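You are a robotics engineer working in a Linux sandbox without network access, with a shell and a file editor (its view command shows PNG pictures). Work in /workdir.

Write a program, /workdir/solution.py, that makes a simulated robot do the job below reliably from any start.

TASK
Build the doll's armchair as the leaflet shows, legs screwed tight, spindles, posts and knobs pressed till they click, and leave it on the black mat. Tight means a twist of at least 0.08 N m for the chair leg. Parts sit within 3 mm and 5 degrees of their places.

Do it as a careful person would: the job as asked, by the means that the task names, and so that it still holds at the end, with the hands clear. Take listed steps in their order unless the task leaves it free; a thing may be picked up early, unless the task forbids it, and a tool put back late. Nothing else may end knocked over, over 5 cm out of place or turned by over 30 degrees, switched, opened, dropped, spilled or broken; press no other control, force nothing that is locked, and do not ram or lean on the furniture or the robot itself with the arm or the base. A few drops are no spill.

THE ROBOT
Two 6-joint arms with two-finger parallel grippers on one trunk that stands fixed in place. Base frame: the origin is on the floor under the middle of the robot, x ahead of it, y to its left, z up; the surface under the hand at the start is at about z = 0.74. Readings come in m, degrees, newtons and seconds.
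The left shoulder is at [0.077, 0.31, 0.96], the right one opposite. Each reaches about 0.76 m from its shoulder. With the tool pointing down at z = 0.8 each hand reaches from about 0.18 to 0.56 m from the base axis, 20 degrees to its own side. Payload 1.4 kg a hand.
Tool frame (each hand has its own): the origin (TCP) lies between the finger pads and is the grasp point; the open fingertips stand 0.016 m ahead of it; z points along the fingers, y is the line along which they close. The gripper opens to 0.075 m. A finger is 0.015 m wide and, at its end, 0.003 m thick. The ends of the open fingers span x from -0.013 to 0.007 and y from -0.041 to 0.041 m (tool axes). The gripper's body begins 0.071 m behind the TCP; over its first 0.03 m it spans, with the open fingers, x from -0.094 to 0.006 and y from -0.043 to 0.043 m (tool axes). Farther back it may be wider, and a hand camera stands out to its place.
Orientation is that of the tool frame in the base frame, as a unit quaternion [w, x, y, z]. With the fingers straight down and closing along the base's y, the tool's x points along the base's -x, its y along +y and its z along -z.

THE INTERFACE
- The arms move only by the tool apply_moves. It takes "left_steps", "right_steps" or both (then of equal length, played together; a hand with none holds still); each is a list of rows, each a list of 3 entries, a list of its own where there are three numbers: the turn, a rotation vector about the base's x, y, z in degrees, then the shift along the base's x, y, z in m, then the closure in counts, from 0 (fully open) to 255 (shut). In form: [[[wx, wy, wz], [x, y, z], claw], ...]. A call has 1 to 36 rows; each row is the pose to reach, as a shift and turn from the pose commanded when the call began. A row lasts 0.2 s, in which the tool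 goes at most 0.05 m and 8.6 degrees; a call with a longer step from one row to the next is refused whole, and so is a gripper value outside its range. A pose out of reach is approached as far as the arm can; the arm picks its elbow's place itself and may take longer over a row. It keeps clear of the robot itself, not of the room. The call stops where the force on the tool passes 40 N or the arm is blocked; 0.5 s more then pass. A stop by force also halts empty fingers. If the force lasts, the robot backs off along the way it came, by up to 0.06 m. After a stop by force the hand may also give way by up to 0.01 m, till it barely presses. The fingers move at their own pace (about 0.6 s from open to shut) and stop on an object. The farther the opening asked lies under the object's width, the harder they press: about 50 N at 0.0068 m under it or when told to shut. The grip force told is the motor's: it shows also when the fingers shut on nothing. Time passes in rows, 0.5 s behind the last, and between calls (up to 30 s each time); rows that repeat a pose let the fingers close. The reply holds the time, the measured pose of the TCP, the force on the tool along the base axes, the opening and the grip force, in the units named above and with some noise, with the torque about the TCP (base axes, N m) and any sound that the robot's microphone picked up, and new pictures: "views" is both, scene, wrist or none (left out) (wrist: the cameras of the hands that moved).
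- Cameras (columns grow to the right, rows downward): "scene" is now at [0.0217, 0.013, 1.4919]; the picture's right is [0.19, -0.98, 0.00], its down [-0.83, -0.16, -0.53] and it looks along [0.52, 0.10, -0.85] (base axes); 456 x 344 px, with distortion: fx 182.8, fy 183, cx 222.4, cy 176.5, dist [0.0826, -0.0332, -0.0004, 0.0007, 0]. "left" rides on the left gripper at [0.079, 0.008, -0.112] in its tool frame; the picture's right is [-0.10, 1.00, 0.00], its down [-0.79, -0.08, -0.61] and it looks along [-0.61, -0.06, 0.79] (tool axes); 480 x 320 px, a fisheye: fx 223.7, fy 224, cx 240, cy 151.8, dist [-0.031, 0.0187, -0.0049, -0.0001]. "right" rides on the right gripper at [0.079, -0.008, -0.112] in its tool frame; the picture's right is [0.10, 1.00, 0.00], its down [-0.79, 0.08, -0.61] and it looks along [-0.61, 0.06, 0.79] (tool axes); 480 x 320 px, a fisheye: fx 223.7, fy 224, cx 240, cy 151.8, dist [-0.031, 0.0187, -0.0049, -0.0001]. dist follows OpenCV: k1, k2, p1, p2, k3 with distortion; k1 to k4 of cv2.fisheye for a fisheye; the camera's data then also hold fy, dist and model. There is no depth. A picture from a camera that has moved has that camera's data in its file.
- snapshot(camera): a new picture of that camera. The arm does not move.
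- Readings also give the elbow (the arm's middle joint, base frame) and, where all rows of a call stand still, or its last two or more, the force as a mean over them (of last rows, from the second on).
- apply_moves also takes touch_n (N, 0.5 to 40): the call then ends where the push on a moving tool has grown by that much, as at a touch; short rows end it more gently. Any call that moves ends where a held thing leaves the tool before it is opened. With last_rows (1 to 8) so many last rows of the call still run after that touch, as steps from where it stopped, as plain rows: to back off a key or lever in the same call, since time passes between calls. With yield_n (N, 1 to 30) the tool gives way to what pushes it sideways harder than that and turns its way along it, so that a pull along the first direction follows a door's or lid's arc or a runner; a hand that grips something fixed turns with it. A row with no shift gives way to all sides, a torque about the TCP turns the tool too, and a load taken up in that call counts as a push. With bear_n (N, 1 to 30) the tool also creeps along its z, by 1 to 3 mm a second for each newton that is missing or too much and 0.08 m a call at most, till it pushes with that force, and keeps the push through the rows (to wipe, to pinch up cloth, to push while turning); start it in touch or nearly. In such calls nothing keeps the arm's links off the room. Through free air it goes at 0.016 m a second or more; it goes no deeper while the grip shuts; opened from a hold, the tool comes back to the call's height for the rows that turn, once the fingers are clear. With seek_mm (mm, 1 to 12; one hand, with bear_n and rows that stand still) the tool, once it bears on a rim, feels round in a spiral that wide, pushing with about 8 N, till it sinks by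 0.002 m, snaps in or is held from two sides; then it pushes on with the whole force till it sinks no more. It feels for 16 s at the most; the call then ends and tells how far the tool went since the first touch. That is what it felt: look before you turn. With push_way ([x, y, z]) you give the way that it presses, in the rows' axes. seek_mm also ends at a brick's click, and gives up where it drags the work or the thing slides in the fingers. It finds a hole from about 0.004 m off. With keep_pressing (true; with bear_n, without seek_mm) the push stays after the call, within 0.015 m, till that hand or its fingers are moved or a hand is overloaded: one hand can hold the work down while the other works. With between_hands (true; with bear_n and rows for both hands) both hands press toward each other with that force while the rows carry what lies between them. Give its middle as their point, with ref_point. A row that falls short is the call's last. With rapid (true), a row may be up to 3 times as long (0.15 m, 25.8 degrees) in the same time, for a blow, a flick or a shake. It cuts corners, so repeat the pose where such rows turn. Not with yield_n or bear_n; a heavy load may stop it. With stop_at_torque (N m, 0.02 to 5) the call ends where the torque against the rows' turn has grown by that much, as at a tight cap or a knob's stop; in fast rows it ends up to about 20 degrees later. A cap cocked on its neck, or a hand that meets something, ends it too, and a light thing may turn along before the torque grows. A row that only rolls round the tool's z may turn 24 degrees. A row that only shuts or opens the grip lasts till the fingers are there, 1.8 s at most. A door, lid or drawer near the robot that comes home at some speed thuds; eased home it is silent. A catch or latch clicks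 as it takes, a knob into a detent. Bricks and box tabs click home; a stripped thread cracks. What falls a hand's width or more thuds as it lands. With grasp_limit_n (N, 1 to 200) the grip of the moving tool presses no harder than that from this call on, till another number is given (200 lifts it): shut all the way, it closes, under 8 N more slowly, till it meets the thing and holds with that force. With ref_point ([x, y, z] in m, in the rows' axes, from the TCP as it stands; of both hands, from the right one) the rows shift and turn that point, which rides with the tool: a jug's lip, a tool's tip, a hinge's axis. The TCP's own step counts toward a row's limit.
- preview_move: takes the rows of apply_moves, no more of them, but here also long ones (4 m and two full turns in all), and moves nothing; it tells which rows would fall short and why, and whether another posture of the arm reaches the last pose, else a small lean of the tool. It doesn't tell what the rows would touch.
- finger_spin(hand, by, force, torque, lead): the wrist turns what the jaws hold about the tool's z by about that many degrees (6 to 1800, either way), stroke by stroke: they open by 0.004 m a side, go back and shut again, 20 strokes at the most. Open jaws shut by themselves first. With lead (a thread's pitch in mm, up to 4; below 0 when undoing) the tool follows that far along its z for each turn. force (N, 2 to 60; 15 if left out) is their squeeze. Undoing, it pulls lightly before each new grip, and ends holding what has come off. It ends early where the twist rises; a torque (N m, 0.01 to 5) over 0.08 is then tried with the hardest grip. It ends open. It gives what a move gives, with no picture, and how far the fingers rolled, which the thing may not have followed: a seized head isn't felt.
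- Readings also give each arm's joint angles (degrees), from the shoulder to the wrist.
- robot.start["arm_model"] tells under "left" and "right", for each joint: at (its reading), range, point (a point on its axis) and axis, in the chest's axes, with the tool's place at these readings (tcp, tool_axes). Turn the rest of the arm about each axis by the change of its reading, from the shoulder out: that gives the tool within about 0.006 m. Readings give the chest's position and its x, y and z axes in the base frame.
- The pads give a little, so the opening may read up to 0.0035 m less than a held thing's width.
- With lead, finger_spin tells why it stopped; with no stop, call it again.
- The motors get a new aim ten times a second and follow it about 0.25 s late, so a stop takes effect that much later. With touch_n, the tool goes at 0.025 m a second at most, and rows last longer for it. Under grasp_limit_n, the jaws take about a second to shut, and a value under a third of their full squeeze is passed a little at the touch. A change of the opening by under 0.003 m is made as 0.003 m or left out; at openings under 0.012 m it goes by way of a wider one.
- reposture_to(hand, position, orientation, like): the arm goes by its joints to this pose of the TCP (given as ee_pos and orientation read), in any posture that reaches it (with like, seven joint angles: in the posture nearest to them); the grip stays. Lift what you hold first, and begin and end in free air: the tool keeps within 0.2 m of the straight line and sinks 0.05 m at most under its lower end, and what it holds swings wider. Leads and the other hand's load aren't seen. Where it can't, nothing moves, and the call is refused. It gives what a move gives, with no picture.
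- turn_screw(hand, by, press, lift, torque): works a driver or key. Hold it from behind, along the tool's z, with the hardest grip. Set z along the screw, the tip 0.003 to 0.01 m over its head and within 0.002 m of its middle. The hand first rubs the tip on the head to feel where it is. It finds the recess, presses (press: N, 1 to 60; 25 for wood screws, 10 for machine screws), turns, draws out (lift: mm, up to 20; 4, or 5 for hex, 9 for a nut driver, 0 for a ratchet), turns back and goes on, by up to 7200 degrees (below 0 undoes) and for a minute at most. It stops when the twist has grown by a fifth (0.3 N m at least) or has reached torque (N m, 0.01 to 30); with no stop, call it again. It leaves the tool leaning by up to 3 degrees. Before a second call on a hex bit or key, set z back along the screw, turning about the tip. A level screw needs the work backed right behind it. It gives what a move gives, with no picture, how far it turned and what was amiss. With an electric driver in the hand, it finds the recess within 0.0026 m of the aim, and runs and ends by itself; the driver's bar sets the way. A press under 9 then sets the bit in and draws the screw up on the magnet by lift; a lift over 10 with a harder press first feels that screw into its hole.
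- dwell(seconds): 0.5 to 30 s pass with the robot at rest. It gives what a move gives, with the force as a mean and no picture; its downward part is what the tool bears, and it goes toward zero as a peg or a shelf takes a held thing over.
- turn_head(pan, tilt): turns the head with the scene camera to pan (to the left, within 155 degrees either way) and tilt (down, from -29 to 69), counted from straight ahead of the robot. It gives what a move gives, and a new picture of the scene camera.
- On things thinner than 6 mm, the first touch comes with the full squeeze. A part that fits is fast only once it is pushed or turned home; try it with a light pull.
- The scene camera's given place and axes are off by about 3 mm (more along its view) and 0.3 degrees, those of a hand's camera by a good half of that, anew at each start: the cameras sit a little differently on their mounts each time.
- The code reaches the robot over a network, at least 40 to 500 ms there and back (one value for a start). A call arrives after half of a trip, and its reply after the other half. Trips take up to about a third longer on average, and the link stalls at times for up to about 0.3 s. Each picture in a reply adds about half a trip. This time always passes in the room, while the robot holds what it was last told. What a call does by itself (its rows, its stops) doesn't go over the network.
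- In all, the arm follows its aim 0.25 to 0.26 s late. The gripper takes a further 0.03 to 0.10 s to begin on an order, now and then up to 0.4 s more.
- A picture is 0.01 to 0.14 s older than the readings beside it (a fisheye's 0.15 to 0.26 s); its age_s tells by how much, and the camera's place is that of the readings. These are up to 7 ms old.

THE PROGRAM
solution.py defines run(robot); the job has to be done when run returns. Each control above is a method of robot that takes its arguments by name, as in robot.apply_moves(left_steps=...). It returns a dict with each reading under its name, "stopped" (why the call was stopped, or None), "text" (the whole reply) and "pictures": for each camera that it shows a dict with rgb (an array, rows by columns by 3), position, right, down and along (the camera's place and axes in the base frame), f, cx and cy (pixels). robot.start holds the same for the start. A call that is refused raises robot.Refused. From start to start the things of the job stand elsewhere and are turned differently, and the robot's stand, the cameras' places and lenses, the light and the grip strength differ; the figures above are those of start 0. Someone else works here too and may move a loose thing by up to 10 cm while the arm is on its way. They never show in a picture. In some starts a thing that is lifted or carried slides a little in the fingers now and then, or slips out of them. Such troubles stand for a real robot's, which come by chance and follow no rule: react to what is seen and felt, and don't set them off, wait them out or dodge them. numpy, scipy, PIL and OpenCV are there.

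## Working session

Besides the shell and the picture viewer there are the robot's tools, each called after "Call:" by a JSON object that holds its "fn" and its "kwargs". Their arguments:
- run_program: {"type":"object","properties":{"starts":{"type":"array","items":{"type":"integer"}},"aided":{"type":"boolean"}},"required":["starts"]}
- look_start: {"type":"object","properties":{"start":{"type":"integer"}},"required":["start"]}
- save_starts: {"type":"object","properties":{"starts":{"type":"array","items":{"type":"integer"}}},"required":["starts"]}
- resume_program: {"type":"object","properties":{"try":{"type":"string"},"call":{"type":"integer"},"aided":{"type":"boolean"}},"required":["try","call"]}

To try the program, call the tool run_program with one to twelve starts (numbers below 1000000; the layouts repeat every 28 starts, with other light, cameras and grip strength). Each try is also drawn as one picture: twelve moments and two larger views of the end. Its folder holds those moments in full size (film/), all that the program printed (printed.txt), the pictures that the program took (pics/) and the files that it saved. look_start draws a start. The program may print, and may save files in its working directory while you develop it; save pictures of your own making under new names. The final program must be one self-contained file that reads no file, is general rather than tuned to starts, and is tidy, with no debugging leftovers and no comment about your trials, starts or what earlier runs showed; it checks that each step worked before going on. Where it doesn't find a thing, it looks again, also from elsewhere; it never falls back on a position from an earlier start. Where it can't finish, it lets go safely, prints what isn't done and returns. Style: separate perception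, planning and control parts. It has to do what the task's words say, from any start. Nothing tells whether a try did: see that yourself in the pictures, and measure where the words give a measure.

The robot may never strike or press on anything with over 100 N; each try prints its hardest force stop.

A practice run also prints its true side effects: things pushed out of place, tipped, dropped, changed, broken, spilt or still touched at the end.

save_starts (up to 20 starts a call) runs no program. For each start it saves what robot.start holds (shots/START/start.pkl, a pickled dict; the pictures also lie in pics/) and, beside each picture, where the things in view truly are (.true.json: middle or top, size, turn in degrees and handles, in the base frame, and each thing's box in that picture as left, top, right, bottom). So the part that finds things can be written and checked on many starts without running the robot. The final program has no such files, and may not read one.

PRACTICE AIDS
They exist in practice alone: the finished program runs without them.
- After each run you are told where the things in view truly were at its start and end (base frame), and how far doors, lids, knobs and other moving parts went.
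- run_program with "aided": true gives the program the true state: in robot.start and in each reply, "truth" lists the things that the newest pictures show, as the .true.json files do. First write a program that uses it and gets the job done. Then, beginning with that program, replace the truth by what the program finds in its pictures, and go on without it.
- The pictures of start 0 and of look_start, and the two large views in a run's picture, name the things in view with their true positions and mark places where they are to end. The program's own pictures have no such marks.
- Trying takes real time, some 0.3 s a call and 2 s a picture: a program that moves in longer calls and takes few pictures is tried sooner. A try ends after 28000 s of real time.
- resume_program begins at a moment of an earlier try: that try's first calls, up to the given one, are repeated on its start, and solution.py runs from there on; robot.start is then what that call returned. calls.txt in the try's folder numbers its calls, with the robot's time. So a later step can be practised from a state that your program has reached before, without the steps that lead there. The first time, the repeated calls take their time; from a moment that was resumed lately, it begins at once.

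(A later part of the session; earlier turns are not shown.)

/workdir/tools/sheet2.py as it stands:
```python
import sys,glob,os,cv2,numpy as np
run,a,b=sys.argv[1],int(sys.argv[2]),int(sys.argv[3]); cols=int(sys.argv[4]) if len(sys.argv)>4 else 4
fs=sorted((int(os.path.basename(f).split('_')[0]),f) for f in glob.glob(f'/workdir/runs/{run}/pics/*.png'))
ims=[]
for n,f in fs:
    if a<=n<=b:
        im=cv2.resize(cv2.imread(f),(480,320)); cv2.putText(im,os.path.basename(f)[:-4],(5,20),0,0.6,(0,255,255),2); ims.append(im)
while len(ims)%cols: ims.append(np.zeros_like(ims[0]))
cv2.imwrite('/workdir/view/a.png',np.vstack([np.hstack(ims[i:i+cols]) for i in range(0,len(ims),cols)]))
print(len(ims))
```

View /workdir/view/a.png

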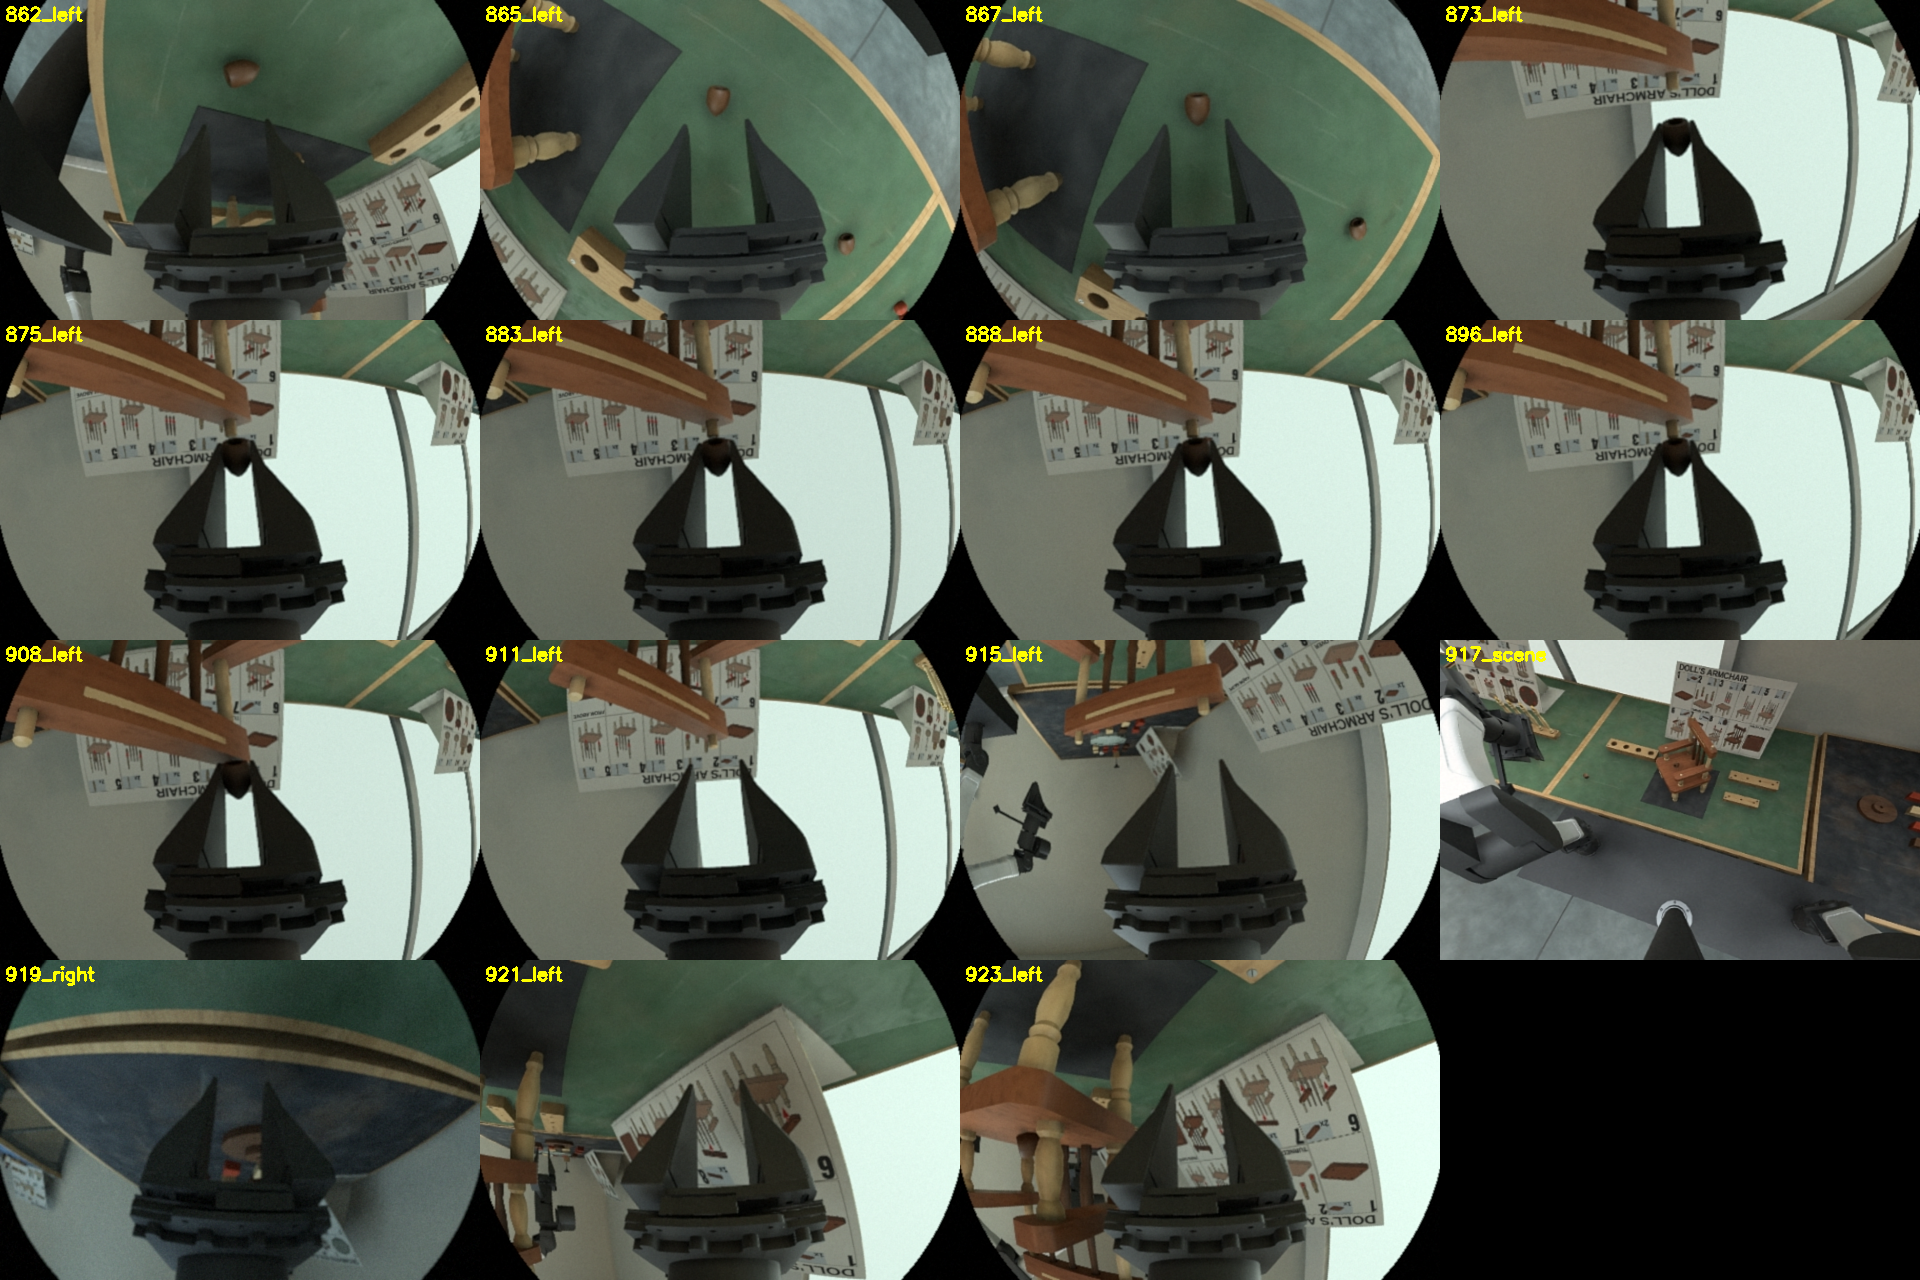

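```bash
cd /workdir; export OMP_NUM_THREADS=1; for r in 178 184 204; do echo $r; ls runs/024_start$r/pics/*.png | xargs -n1 basename | sort -n | tail -45 | tr '\n' ' '; echo; done; cat src/d_world.py
```

```text
178
664_left.png 665_right.png 668_left.png 669_right.png 677_left.png 678_right.png 681_left.png 683_left.png 688_left.png 689_right.png 691_left.png 696_left.png 700_left.png 706_left.png 709_right.png 711_right.png 720_left.png 721_right.png 723_left.png 724_right.png 728_left.png 729_right.png 737_left.png 738_right.png 741_left.png 743_left.png 751_left.png 753_left.png 757_left.png 759_left.png 764_left.png 771_left.png 774_left.png 776_left.png 784_left.png 785_right.png 787_left.png 788_right.png 801_left.png 803_left.png 810_left.png 811_right.png 813_left.png 814_right.png 827_scene.png 
184
765_left.png 772_left.png 773_right.png 775_left.png 776_right.png 780_left.png 781_right.png 788_left.png 789_right.png 796_left.png 797_right.png 802_right.png 804_right.png 810_right.png 812_right.png 816_right.png 827_right.png 830_left.png 832_left.png 838_left.png 845_left.png 848_left.png 850_left.png 857_left.png 858_right.png 860_left.png 861_right.png 874_left.png 876_left.png 884_left.png 886_left.png 889_left.png 891_left.png 898_left.png 904_left.png 908_left.png 910_left.png 922_left.png 925_left.png 927_left.png 933_left.png 934_right.png 936_left.png 937_right.png 948_scene.png 
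204
709_left.png 711_left.png 718_left.png 719_right.png 721_left.png 722_right.png 726_left.png 727_right.png 730_left.png 731_right.png 737_left.png 738_right.png 741_right.png 744_right.png 752_right.png 760_right.png 764_left.png 766_left.png 773_left.png 774_right.png 776_left.png 777_right.png 783_left.png 784_right.png 791_left.png 792_right.png 796_left.png 798_left.png 807_left.png 808_right.png 810_left.png 811_right.png 824_left.png 826_left.png 833_left.png 834_right.png 836_left.png 837_right.png 846_left.png 847_right.png 850_left.png 851_right.png 858_left.png 860_left.png 872_scene.png 


# ======================================================================================
# Perception: what the program believes about its hands, the workplace and the parts.
# ======================================================================================

BACKLASH = vec(0.13, 0.06, 0.06, 0.1, 0.1, 0.08)
USUAL_POSTURE = vec(0, 30, 90, 30, 0, 0)
STRETCHED = vec(0, 70, 20, 50, 0, 0)
FOUND = 0.45
CLEARLY_BETTER = 0.07


def widen(doubt, more):
    return np.linalg.cholesky(doubt @ doubt.T + more @ more.T + 1e-14 * np.eye(6))


class Misreading:
    """A Kalman filter for how far a hand truly is from where its motors read it, as a twist in the tool's axes."""

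    LOCAL = spread(tilt=0.25, yaw=0.25, xy=0.0012, z=0.0012)
    TOOL = spread(tilt=2.5, yaw=2.5, xy=0.002, z=0.002)
    BASE = spread(tilt=0.3, yaw=0.4, xy=0.003, z=0.002)
    RANGE = 25.0

    def __init__(self, linkage):
        self.linkage, self.last = linkage, USUAL_POSTURE
        self.mean = np.zeros(self.features(self.last).shape[1])
        self.covariance = np.eye(len(self.mean))

    def features(self, q):
        """How the twist depends on the unknowns, at some joint angles or at each of a stack."""
        T, J, angle = self.linkage.tool(q), self.linkage.jacobian(q), np.radians(q)
        of_base, to_tool, of_tool = (np.tile(np.eye(6), q.shape[:-1] + (1, 1)) for _ in range(3))
        of_base[..., 3:, :3] = np.cross((origin(T) - self.linkage.foot)[..., None, :], np.eye(3))
        to_tool[..., :3, :3] = to_tool[..., 3:, 3:] = T[..., :3, :3].swapaxes(-1, -2)
        per_degree = np.radians(to_tool @ J)
        waves = [0.6 + 0 * q, 0.6 * np.sin(angle), 0.6 * np.cos(angle), 0.25 * np.sin(2 * angle), 0.25 * np.cos(2 * angle),
                 1.2 * J[..., 5, :]]
        return np.concatenate([of_tool @ self.LOCAL, of_tool @ self.TOOL, to_tool @ of_base @ self.BASE]
                              + [per_degree * wave[..., None, :] for wave in waves], -1)

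    def _kept(self, q):
        """How much of each unknown carries over from the last posture to these joint angles."""
        kept = np.ones(q.shape[:-1] + self.mean.shape)
        kept[..., :6] = 0.97 * np.exp(-np.linalg.norm(q - self.last, axis=-1, keepdims=True) / self.RANGE)
        return kept

    def _moved_to(self, q):
        kept = self._kept(q)
        return kept * self.mean, np.outer(kept, kept) * self.covariance + np.diag(1 - kept ** 2)

    def twist(self, q):
        return (self.features(q) @ (self._kept(q) * self.mean)[..., None])[..., 0]

    def doubt(self, q):
        H = self.features(q)
        return np.linalg.cholesky(H @ self._moved_to(q)[1] @ H.T)

    def learn(self, q, twist, doubt):
        """Take over what a picture made of the expected twist."""
        H, (mean, covariance) = self.features(q), self._moved_to(q)
        before = H @ covariance @ H.T
        gain = covariance @ H.T @ np.linalg.inv(before)
        self.mean = mean + gain @ (twist - H @ mean)
        self.covariance = covariance - gain @ (before - doubt @ doubt.T) @ gain.T
        self.last = q


class Hand(Frame):
    """An arm and its gripper. The frame is the true pose of the tool."""

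    def __init__(self, side, reply):
        super().__init__(np.eye(4))
        self.side, self.linkage = side, Linkage(side)
        self.misreading = Misreading(self.linkage)
        self.held, self.q, self.visited = None, None, np.zeros((0, 6))
        self.forget_trouble()
        self.read(reply)
        mount = inverse(self.reading) @ View.reported(reply["pictures"][side])
        self.camera = Frame(mount, spread(0.2, 0.2, 0.0018, 0.0018), self)

    def forget_trouble(self):
        """Shunned postures are those in which there was trouble; barred ones are those to which no way was found."""
        self.shunned, self.barred, self.wariness = [], [], 0.0

    def read(self, reply):
        quaternion = np.roll(reply[self.side + "_orientation"], -1)
        motors = self.linkage.joints(pose(reply[self.side + "_ee_pos"], Rotation.from_quat(quaternion).as_matrix()))
        self.q = motors if self.q is None else np.clip(self.q, motors - BACKLASH, motors + BACKLASH)
        self.reading = self.linkage.tool(self.q)
        self.width = reply[self.side + "_gripper_width"]
        self.local, self.doubt = self.reading @ self.error_at(self.q), self.misreading.doubt(self.q)
        self.things = self.body(self, self.q, self.width)

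    def body(self, tool, q, width):
        """The fingers, the housing, the camera's case and the links, for a tool frame and its joint angles."""
        frames = self.linkage.links(q)
        things = [Thing("finger", shapes, shift(y=sign * width / 2), parent=tool) for sign, shapes in FINGERS.items()]
        things += [Thing("housing", HOUSING, np.eye(4), parent=tool), Thing("camera", CAMERA, np.eye(4), parent=tool)]
        return things + [Thing("link", shapes, frames[joint] @ place) for joint, place, shapes in LINKS]

    def body_at(self, T, width):
        return self.body(Frame(T), self.rough_joints(T), width)

    def sees(self, point, within=0.35):
        sight = carry(inverse(self.camera.T), point)
        return length(sight) < within and angle_between(sight, vec(0, 0, 1)) < 45

    def learn(self):
        self.misreading.learn(self.q, twist_of(inverse(self.reading) @ self.local), self.doubt)

    def error_at(self, q):
        return pose_of(self.misreading.twist(q))

    def rough_joints(self, T):
        """About what the joints read when the tool is truly at this pose, or at each of a stack."""
        return self.linkage.joints(T @ inverse(self.error_at(USUAL_POSTURE)))

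    def joints_for(self, T):
        q = self.rough_joints(T)
        for _ in range(2):
            q = self.linkage.joints(T @ inverse(self.error_at(np.where(np.isnan(q), STRETCHED, q))))
        return q


class Part(Thing):
    """A part of the kit. Its state is unseen, racked, loose, held or mounted.

    It is done once it is fast in its place. It is elusive if it has just been missed although it was there.
    """

    def __init__(self, name, local=None, parent=None, state="unseen"):
        super().__init__(name, SHAPES[name], np.eye(4) if local is None else local, np.zeros((6, 6)), parent)
        self.state = state
        self.turned, self.pressed, self.done, self.elusive, self.taken_from, self.grip = 0.0, 0, False, False, None, None

    @property
    def middle(self):
        return carry(self.T, self.shapes[0].centre)

    @property
    def lengthwise(self):
        return np.eye(3)[np.ptp(self.shapes[0].probes[:, :3], axis=0).argmax()]

    @property
    def is_long(self):
        sizes = np.ptp(self.shapes[0].probes[:, :3], axis=0)
        return sizes.max() > 2 * np.median(sizes)

    @property
    def pins(self):
        """The points at which the part meets the chair, in its own axes."""
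        return vec([shape.centre for shape in self.shapes if isinstance(shape, Hole) and shape.normal[2] < 0] or [(0, 0, 0)])

    def doubt_on_bench(self, **sizes):
        return seen_from(pose(-self.middle) @ self.T, spread(**sizes))

    def drift(self):
        """How the part may have moved unseen since the last picture."""
        if self.state == "held":
            turned = 4.0 if self.name == "knob" else 1.0 if self.name == "seat" else 0.35
            return seen_from(self.local, np.diag(np.r_[np.radians([turned, max(turned, 1.0), turned]), 0.0008, 0.0002, 0.0008]))
        if self.state == "loose":
            return self.doubt_on_bench(tilt=0.1, yaw=max(1.0, 0.09 / self.shapes[0].radius), xy=0.0015, z=0.0002)
        return spread(tilt=0.4, xy=0.0004, z=0.0002)


class World:
    def __init__(self, reply):
        self.hands = [Hand(side, reply) for side in ("left", "right")]
        self.station = Frame(shift(z=TABLE))
        self.head = None
        self.mat, self.bench, self.border = (Thing(name, shapes, np.eye(4), parent=self.station) for name, shapes in
                                             (("mat", MAT), ("bench", BENCH), ("border", BENCH_BORDER)))
        self.leaflet = Thing("leaflet", LEAFLET, shift(0.17), parent=self.station)
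        self.pedestal = Thing("pedestal", PEDESTAL, np.eye(4))
        self.racks, self.parts = [], [Part(name) for name in ("seat", "arm", "arm", "crest", "knob", "knob")]
        self.chair = self.parts[0]
        for middle, (depth, width, height), foot, pitch, rods in RACKS:
            rack = Thing("rack", [Board(oblong(depth, width), 0, height, "rack")], shift(*millimetres(middle)), parent=self.station)
            self.racks.append(rack)
            self.parts += [Part(name, pose(millimetres(0, pitch * (i - (len(rods) - 1) / 2), foot)), rack, "racked")
                           for i, name in enumerate(rods)]

    def other(self, hand):
        return self.hands[hand is self.hands[0]]

    def assembly(self, part):
        """A part and all that is mounted on it."""
        return [other for other in self.parts if part in other.lineage()]

    def balls(self, part):
        """Balls that stand for a part and all that is mounted on it, in its own axes."""
        return np.vstack([carry_probes(inverse(part.T) @ other.T, other.probes) for other in self.assembly(part)])

    def hand_for(self, name):
        """The hand on the side where the spare parts of a kind are."""
        sides = [part.position[1] for part in self.parts if part.name == name and part.state in ("racked", "loose")]
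        return self.hands[bool(sum(sides) < 0)]

    def occupant(self, seating):
        """The part that is in a place on the chair, home or not; None if there is none."""
        for part in self.parts:
            if part.name == seating.name and part.state in ("held", "mounted"):
                offset = carry(inverse(self.chair.T @ seating.pose), part.position)
                if length(offset[:2]) < 0.012 and offset[2] < seating.mouths[0] - 0.003:
                    return part
        return None

    def surroundings(self):
        fixtures = [self.mat, self.bench, self.border, self.leaflet, self.pedestal] + self.racks
        return fixtures + [part for part in self.parts if part.state != "unseen"]

    def foreseen(self):
        """The world as it may be near the end: the racks are empty, and the chair stands anywhere on the mat."""
        later, chair = copy.copy(self), Part("seat", self.station.T, state="loose")
        chair.shapes = CHAIR_ROOM
        later.parts = [chair] + [part for part in self.parts[1:] if part.state == "loose"]
        return later

    def scene(self, view):
        """All that may show in a view."""
        return self.surroundings() + view.bodies

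    def view(self, name, picture):
        """A view. That of a hand's camera holds only until a hand is moved; that of the scene camera keeps."""
        if name == "scene":
            view = View(picture, np.eye(4), parent=self.head)
            view.bodies = [thing for hand in self.hands for thing in hand.body(Frame(hand.T), hand.q, hand.width)]
        else:
            view = View(picture, np.eye(4), parent=self.hands[name == "right"].camera)
            view.bodies = [thing for hand in self.hands for thing in hand.things if (thing.name, hand.side) != ("camera", name)]
        return view

    def landmarks(self):
        return [self.mat, self.bench] + self.racks + [part for part in self.parts if part.state == "racked"]

    def belies(self, view):
        """Whether a view does not show the landmarks where they should be, as when the hand was still swaying."""
        share, count = Outline(view, self.landmarks(), self.scene(view)).support()
        return share < 0.3 and count > 40

    def match(self, views, hands, subjects):
        """Fit hands and parts to views."""
        matched = self.landmarks()
        matched += [part for part in self.parts if part not in matched and any(s in part.lineage() for s in subjects)]
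        return fit(hands + subjects, [(view, matched, self.scene(view)) for view in views])

    def track(self, pictures, subjects=(), least=FOUND):
        """Bring the hands and these parts up to date with new pictures. Gives the parts that are not about where they were."""
        views, subjects = [self.view(name, picture) for name, picture in pictures.items()], list(subjects)
        hands = [hand for hand in self.hands if any(hand in frame.lineage() for frame in views + subjects)]
        priors = [(frame, frame.local, frame.doubt) for frame in hands + subjects]
        missing = []
        for boldness in (1, 6, 0) if priors else ():
            for frame, local, doubt in priors:
                frame.local = local
                frame.doubt = doubt if frame in hands else widen(doubt, frame.drift() * (boldness if frame in missing else 1))
            sought = [part for part in subjects if boldness or part not in missing]
            outlines = self.match(views, hands, sought)
            if boldness:
                missing = [part for part in sought if share_found(outlines, self.assembly(part)) < least / (1 + part.elusive)]
            if not missing:
                break
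        for hand in hands:
            hand.learn()
        for part in subjects:
            if part.is_long and part.state in ("loose", "held") and part not in missing:
                self.find_ends(part, views)
        return missing

    def find_ends(self, part, views):
        """Slide a long part along itself if its ends show clearly better elsewhere. Its sides alone would match anywhere."""
        def merit(outlines):
            shares, counts = vec([outline.support() for outline in outlines]).T
            return shares @ counts.clip(max=100) / (counts.clip(max=100).sum() + 10)

        sightings, before, along = [(view, [part], self.scene(view)) for view in views], part.local, part.lengthwise
        if part.state == "loose":
            along = (part.T[:3, :3] @ along * (1, 1, 0)) @ part.T[:3, :3]
        tried = [(merit([Outline(*sighting) for sighting in sightings]) + CLEARLY_BETTER, before, part.doubt)]
        for slide in (0, -0.018, 0.018, -0.036, 0.036):
            part.local, part.doubt = before @ shift(*slide * along), widen(part.drift(), np.r_[0, 0, 0, 0.006 * along][:, None])
            tried.append((merit(fit([part], sightings)), part.local, part.doubt))
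        _, part.local, part.doubt = max(tried, key=lambda trial: trial[0])

    def calibrate(self, hand, picture):
        """Find how a camera sits on its hand, from the fingers in its picture."""
        view = self.view(hand.side, picture)
        tips = [Thing("finger", finger.shapes[:2], finger.local, parent=hand) for finger in hand.things[:2]]
        return fit([hand.camera], [(view, tips, self.scene(view))])

    def survey(self, picture):
        """Find the workplace and the leaflet in a picture of the scene camera. Tells whether that worked."""
        self.head = Frame(View.reported(picture), spread(0.3, 0.3, 0.003, 0.005))
        view = self.view("scene", picture)
        self.station.local, self.station.doubt = pose(find_mat(view)), spread(yaw=2, xy=0.008)
        found = fit([self.head, self.station], [(view, self.landmarks(), self.scene(view))], 4)[0].support()[0] > 0.5
        tried = []
        for y, yaw in itertools.product((-0.08, 0, 0.08), (-9, 9)):
            self.leaflet.local, self.leaflet.doubt = shift(0.215, y) @ turn(z=yaw), spread(yaw=5, xy=0.03)
            outline = fit([self.leaflet], [(view, [self.leaflet], self.scene(view))], 4)[0]
            tried.append((np.prod(outline.support()), self.leaflet.local))
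        self.leaflet.local = max(tried, key=lambda trial: trial[0])[1]
        return found

    def evidence(self, view, part, name=None):
        """Where a view shows the material of a part, or that of the parts of some name on it."""
        scene = [thing for thing in self.scene(view) if thing not in self.assembly(part)] + [Thing("beyond", BEYOND_BENCH, self.station.T)]
        return Evidence(view, scene, SHAPES[name or part.name][0], TABLE + 0.01)

    def is_gone(self, part, view):
        """Whether a view shows bare bench where a loose part is believed to lie."""
        return self.evidence(view, part).likeness(part.shapes[0], part.T[None])[0] < -0.3

    def on_bench(self, points, margin=0.0):
        local = carry(inverse(self.station.T), points)[..., :2]
        return ((local > BENCH_SPAN[0] + margin) & (local < BENCH_SPAN[1] - margin)).all(-1)

    def bench_spots(self):
        """Points all over the bench in front of the leaflet at which a small part may lie."""
        spots = carry(self.station.T, [(x, y, 0.01) for x in np.arange(-0.21, 0.3, 0.015) for y in np.arange(-0.465, 0.47, 0.015)])
        free = np.min([thing.clearance(spots) for thing in self.surroundings()], axis=0) > 0.007
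        behind, beside, _ = carry(inverse(self.leaflet.T), spots).T
        return spots[free & ((behind < 0) | (np.abs(beside) > 0.22))]

    def floor_at(self, point):
        return MAT_TOP if np.abs(carry(inverse(self.station.T), point)[:2]).max() < MAT_SIDE / 2 else TABLE

    def stands_on_mat(self):
        feet = carry(inverse(self.station.T) @ self.chair.T, millimetres([(x, y, -118) for x, y in STUDS]))
        return self.chair.T[2, 2] > 0.99 and np.abs(feet[:, :2]).max() < MAT_SIDE / 2 - 0.005

    def have_room(self, part, points):
        """At which of some points the middle of a part would not be inside something else."""
        others = self.racks + [other for other in self.parts if other.state != "unseen" and other is not part]
        return np.min([other.clearance(points) for other in others], axis=0) > 0.004

    def guesses(self, part, evidence, near=None, within=1.0):
        """The likeliest ways for a part to lie where a view shows its material."""
        shape, found = part.shapes[0], []
        for rank, rest in enumerate(RESTS[part.name]):
            spots = evidence.view.on_level(evidence.pixels, TABLE + carry(rest, shape.centre)[2])
            spots = spots[self.on_bench(spots) & (near is None or np.linalg.norm((spots - near)[:, :2], axis=1) < within)]
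            pitch = max(0.003, shape.radius / 18)
            spots = spots[np.unique(np.round(spots / pitch), axis=0, return_index=True)[1]]
            spots = spots[self.have_room(part, spots)]
            yaws = turns(2, np.arange(0, 180, 7.5 if shape.radius > 0.02 else 45))
            for some in np.array_split(spots, 1 + len(spots) // 100) if len(spots) else []:
                poses = (np.array([shift(x, y, self.floor_at((x, y, 0))) for x, y, _ in some])[:, None] @ yaws @ rest).reshape(-1, 4, 4)
                scores = evidence.likeness(shape, poses) - 0.02 * rank - 0.1 * ~self.on_bench(origin(poses), 0.025)
                found += [(scores[i], poses[i]) for i in scores.reshape(len(some), -1).argmax(1) + len(yaws) * np.arange(len(some))]
        return sorted(found, key=lambda guess: -guess[0])

    def candidates(self, part, view, near=None, within=1.0):
        """Poses at distinct places where a view seems to show a part, the likeliest first."""
        found, middle = [], part.shapes[0].centre
        for score, T in self.guesses(part, self.evidence(view, part), near, within):
            if score > 0.3 and all(length(carry(T, middle) - carry(other, middle)) > 0.018 for other in found):
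                found.append(T)
        return found

    def identify(self, part, view, guesses):
        """Try the ways in which a part may lie about some guessed poses, and keep the one that suits the view best.

        Gives the share of its outline that is found then.
        """
        shape, tried = part.shapes[0], []
        step, doubt = (180, 4) if part.is_long else (30, 10)
        part.state = "loose"
        for guess, (rank, rest) in itertools.product(guesses, enumerate(RESTS[part.name])):
            middle, along = carry(guess, shape.centre), heading(rest[:3, :3] @ part.lengthwise)
            for yaw in heading(guess[:3, :3] @ part.lengthwise) + np.arange(0, 360, 360 if upright_turning(part, rest) else step):
                stand = Frame(shift(*middle[:2], self.floor_at(middle)) @ turn(z=yaw), spread(yaw=doubt, xy=0.005))
                stand.doubt[3, 3] *= 2.5 if part.is_long else 1
                part.parent, part.local = stand, turn(z=-along) @ rest
                share, count = fit([stand], [(view, [part], self.scene(view))], 4)[0].support()
                share *= self.have_room(part, part.middle[None])[0]
                tried.append(((share - 0.5 - 0.03 * (rank > 0)) * count, part.T))
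        part.parent, part.local = None, max(tried, key=lambda trial: trial[0])[1]
        if part.is_long:
            self.find_ends(part, [view])
        part.doubt = part.drift()
        return share_found([Outline(view, [part], self.scene(view))], [part]) * self.have_room(part, part.middle[None])[0]

    def find_between_pads(self, part, pictures, swings, slides):
        """Find how a held part has swung and slid, from guesses at both. Tells whether it was found; if not, the old belief stays."""
        views, parts, before = [self.view(name, picture) for name, picture in pictures.items()], self.assembly(part), part.local
        tried = [(FOUND, before)]
        for angle, x, z in itertools.product(swings, slides, slides):
            part.local = shift(x, 0, z) @ turn(y=angle) @ before
            part.doubt = seen_from(part.local, np.diag(np.r_[np.radians([3, 6, 3]), 0.006, 0.0005, 0.006]))
            tried.append((share_found(fit([part], [(view, parts, self.scene(view)) for view in views], 4), parts), part.local))
        share, part.local = max(tried, key=lambda trial: trial[0])
        part.doubt = 2 * part.drift()
        return share > FOUND

    def chair_rests(self):
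        """The ways in which the chair can lie; it has more of them once it has its legs."""
        count, sides = len(self.assembly(self.chair)), [turn(x=180 - SIDE_ANGLE) @ turn(z=yaw) for yaw in (0, 90)]
        attitudes = [turn(x=180)] * (count <= 5) + [np.eye(4)] * (count >= 5) + sides * (count == 5)
        return [resting(self.balls(self.chair), SHAPES["seat"][0].centre, T) for T in attitudes]

    def chair_guesses(self, views):
        """Distinct poses in which the chair would best cover what some views show of its woods."""
        seat, found = SHAPES["seat"][0], []
        legs = [carry(part.local, part.probes[:, :3]) for part in self.assembly(self.chair) if part.name == "leg"]
        rim = halo(seat)[np.abs(halo(seat)[:, 2] - seat.centre[2]) < 0.008]
        woods = [(self.evidence(view, self.chair), self.evidence(view, self.chair, "leg")) for view in views]
        for rest in self.chair_rests():
            spots = np.vstack([dark.view.on_level(dark.pixels, MAT_TOP + carry(rest, seat.centre)[2]) for dark, _ in woods])
            spots = np.unique(np.round(spots[self.on_bench(spots, 0.05), :2] / 0.01), axis=0) * 0.01
            places = np.array([shift(x, y, MAT_TOP) for x, y in spots]).reshape(-1, 4, 4)
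            for yaw in range(0, 360, 10) if len(places) else []:
                poses = places @ turn(z=yaw) @ rest
                scores = sum(dark.filling(0.9 * seat.probes[:, :3], poses) - 0.5 * dark.filling(rim, poses)
                             + (light.filling(np.vstack(legs), poses) if legs else 0) for dark, light in woods)
                found.append((scores.max(), poses[scores.argmax()]))
        guesses = []
        for _, T in sorted(found, key=lambda guess: -guess[0]):
            if all(gap(T, other)[0] > 0.02 or gap(T, other)[1] > 15 for other in guesses) and len(guesses) < 12:
                guesses += [T, T @ turn(z=180)]
        return guesses

    def locate_chair(self, views):
        """Search some views for the chair, best liking it turned as before. Tells whether it was found; if not, the old belief stays."""
        chair, parts, before = self.chair, self.assembly(self.chair), self.chair.local
        tried, guesses = [(0.0, chair.state, before)], [before] * (chair.state != "unseen") + self.chair_guesses(views)
        chair.state = "loose"
        for chair.local in guesses:
            chair.doubt = chair.doubt_on_bench(tilt=1.5 * (abs(chair.T[2, 2]) < 0.9) + 0.2, yaw=5, xy=0.007, z=0.0015)
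            outlines = fit([chair], [(view, parts, self.scene(view)) for view in views], 4)
            share = share_found(outlines, parts) - 0.04 * gap(before, chair.local)[1] / 180
            tried.append(((share - FOUND) * sum(len(outline.points) for outline in outlines), "loose", chair.local))
        merit, chair.state, chair.local = max(tried, key=lambda trial: trial[0])
        chair.doubt = 2 * chair.drift()
        return merit > 0


def upright_turning(part, T):
    return isinstance(part.shapes[0], Turning) and abs(T[2, 2]) > 0.9
```

```bash
cd /workdir; export OMP_NUM_THREADS=1; python3 tools/sheet2.py 024_start184 874 937 4
```

```text
20
```

View /workdir/view/a.png

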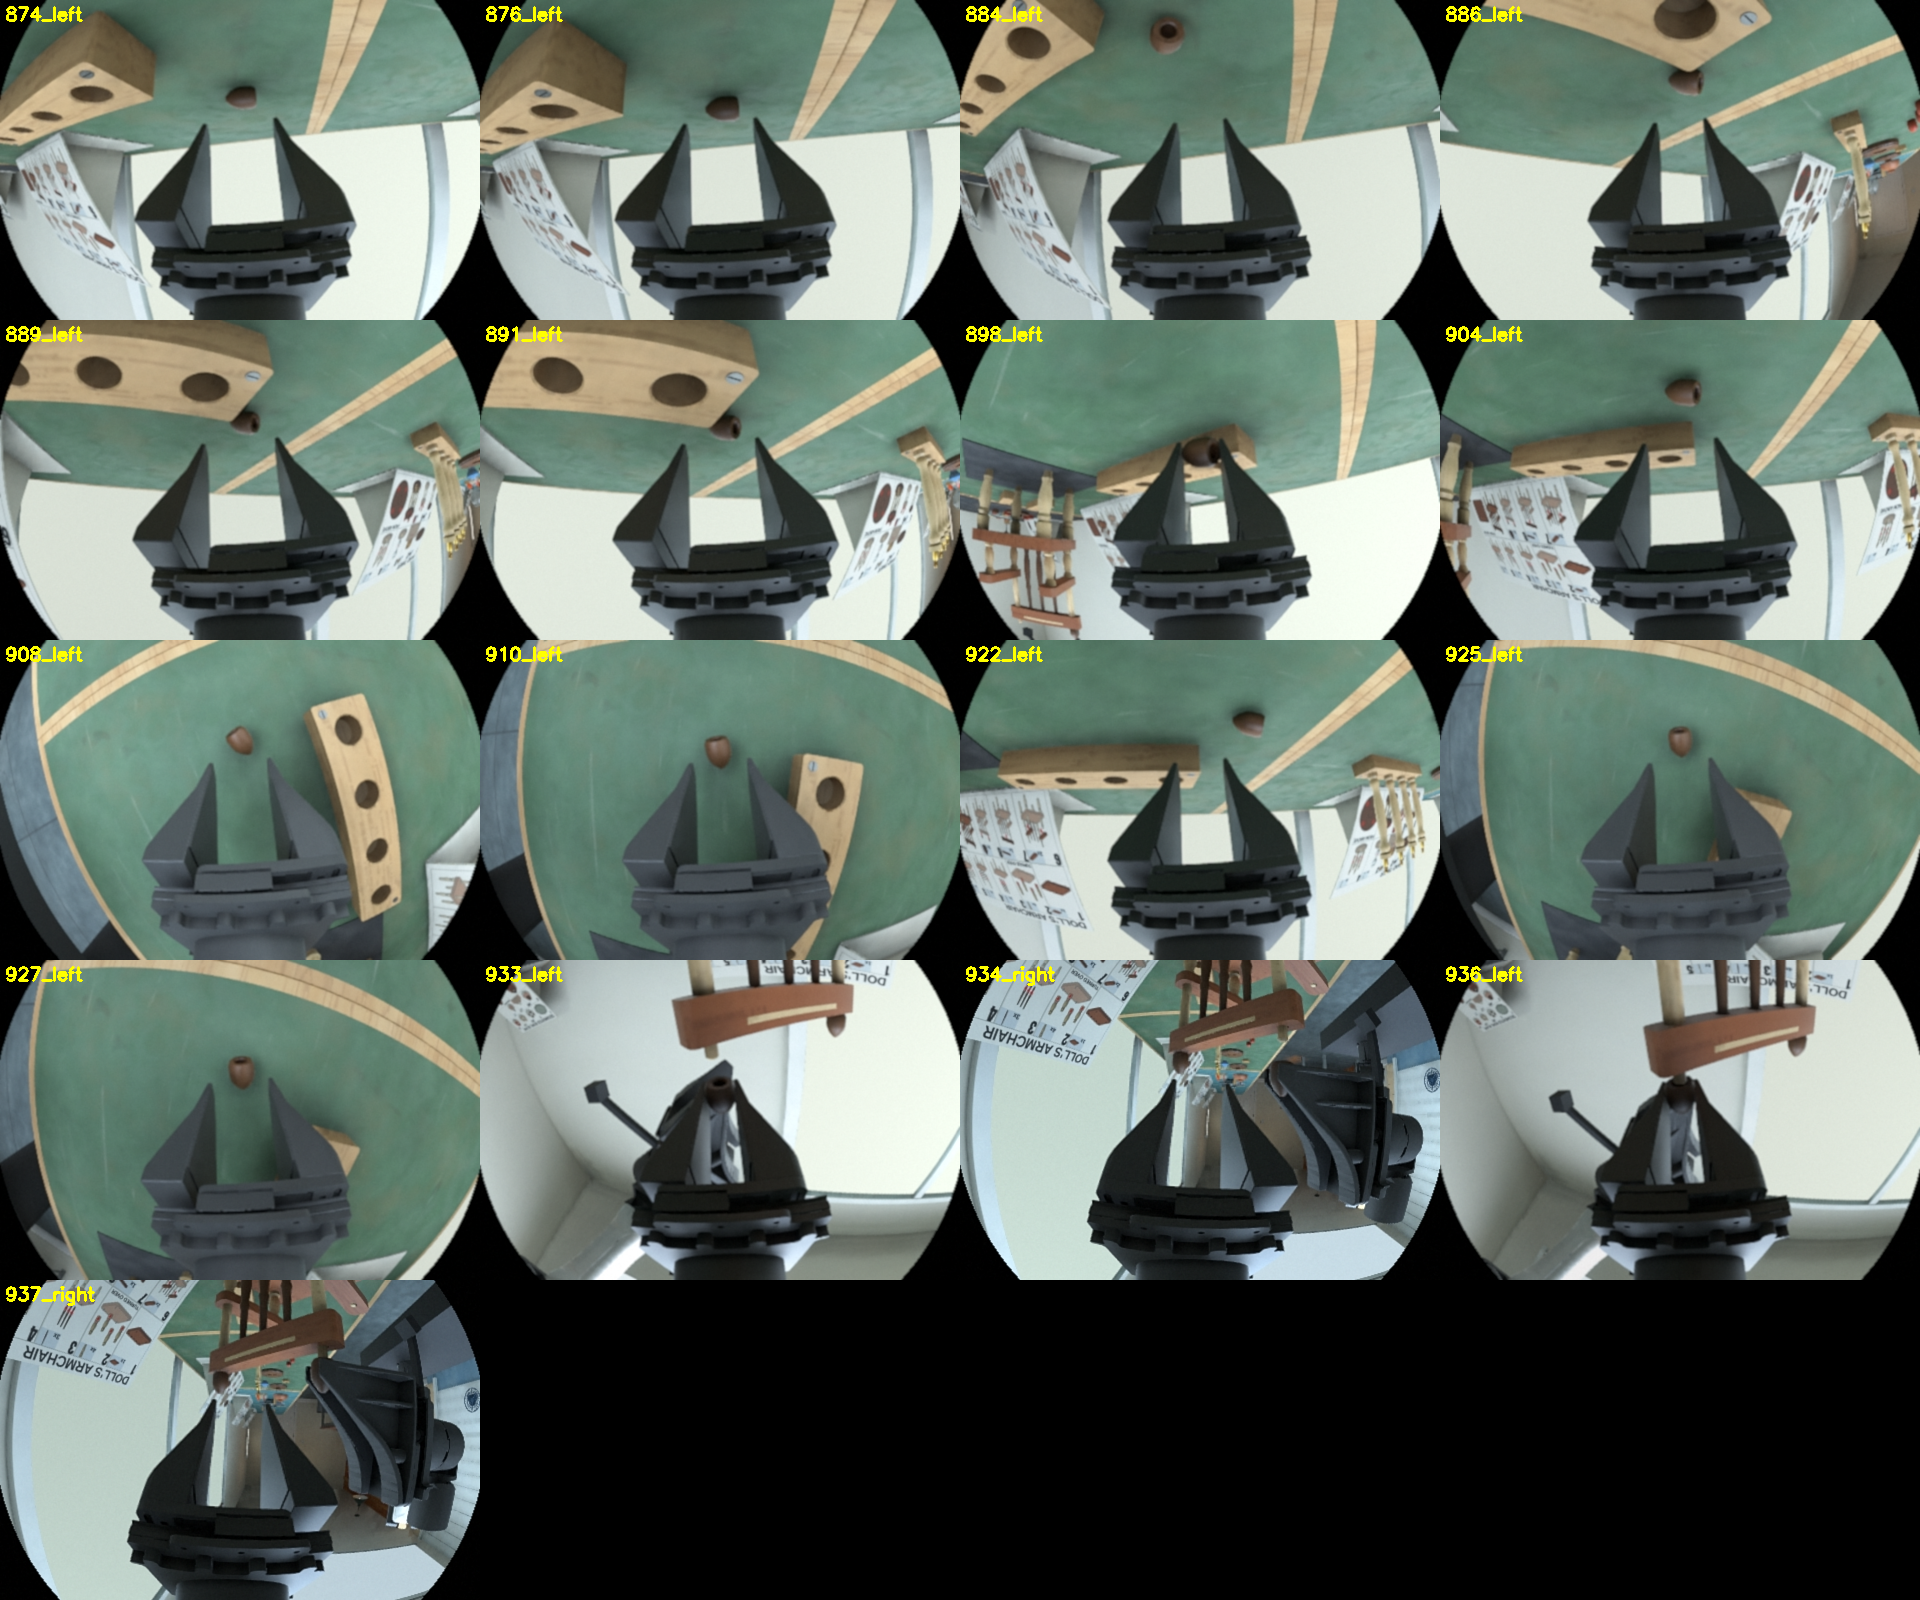

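```bash
cd /workdir; export OMP_NUM_THREADS=1; cat > tools/zoom2.py <<'E'
import sys,glob,os,cv2,numpy as np
ims=[]
for spec in sys.argv[1:]:
    run,name,x,y=spec.split(':'); x,y=int(x),int(y)
    im=cv2.imread(f'/workdir/runs/{run}/pics/{name}.png'); im=cv2.copyMakeBorder(im,60,60,60,60,0)
    im=(255*(im/255.)**0.65).astype(np.uint8)
    im=cv2.resize(im[y+60-45:y+60+45,x+60-45:x+60+45],(450,450),interpolation=cv2.INTER_CUBIC); cv2.putText(im,run[-3:]+' '+name,(5,20),0,0.6,(0,255,255),2); ims.append(im)
while len(ims)%4: ims.append(np.zeros_like(ims[0]))
cv2.imwrite('/workdir/view/a.png',np.vstack([np.hstack(ims[i:i+4]) for i in range(0,len(ims),4)]))
E
r=024_start180; python3 tools/zoom2.py $r:873_left:236:110 $r:875_left:236:120 $r:883_left:236:120 $r:888_left:236:120 $r:896_left:236:120 $r:908_left:236:120 $r:911_left:236:120 $r:917_scene:240:135; python3 tools/sheet2.py 024_start204 833 860 4; cp view/a.png view/b.png;  python3 tools/zoom2.py $r:873_left:236:110 $r:875_left:236:120 $r:883_left:236:120 $r:888_left:236:120 $r:896_left:236:120 $r:908_left:236:120 $r:911_left:236:120 $r:917_scene:240:135
```

```text
12
```

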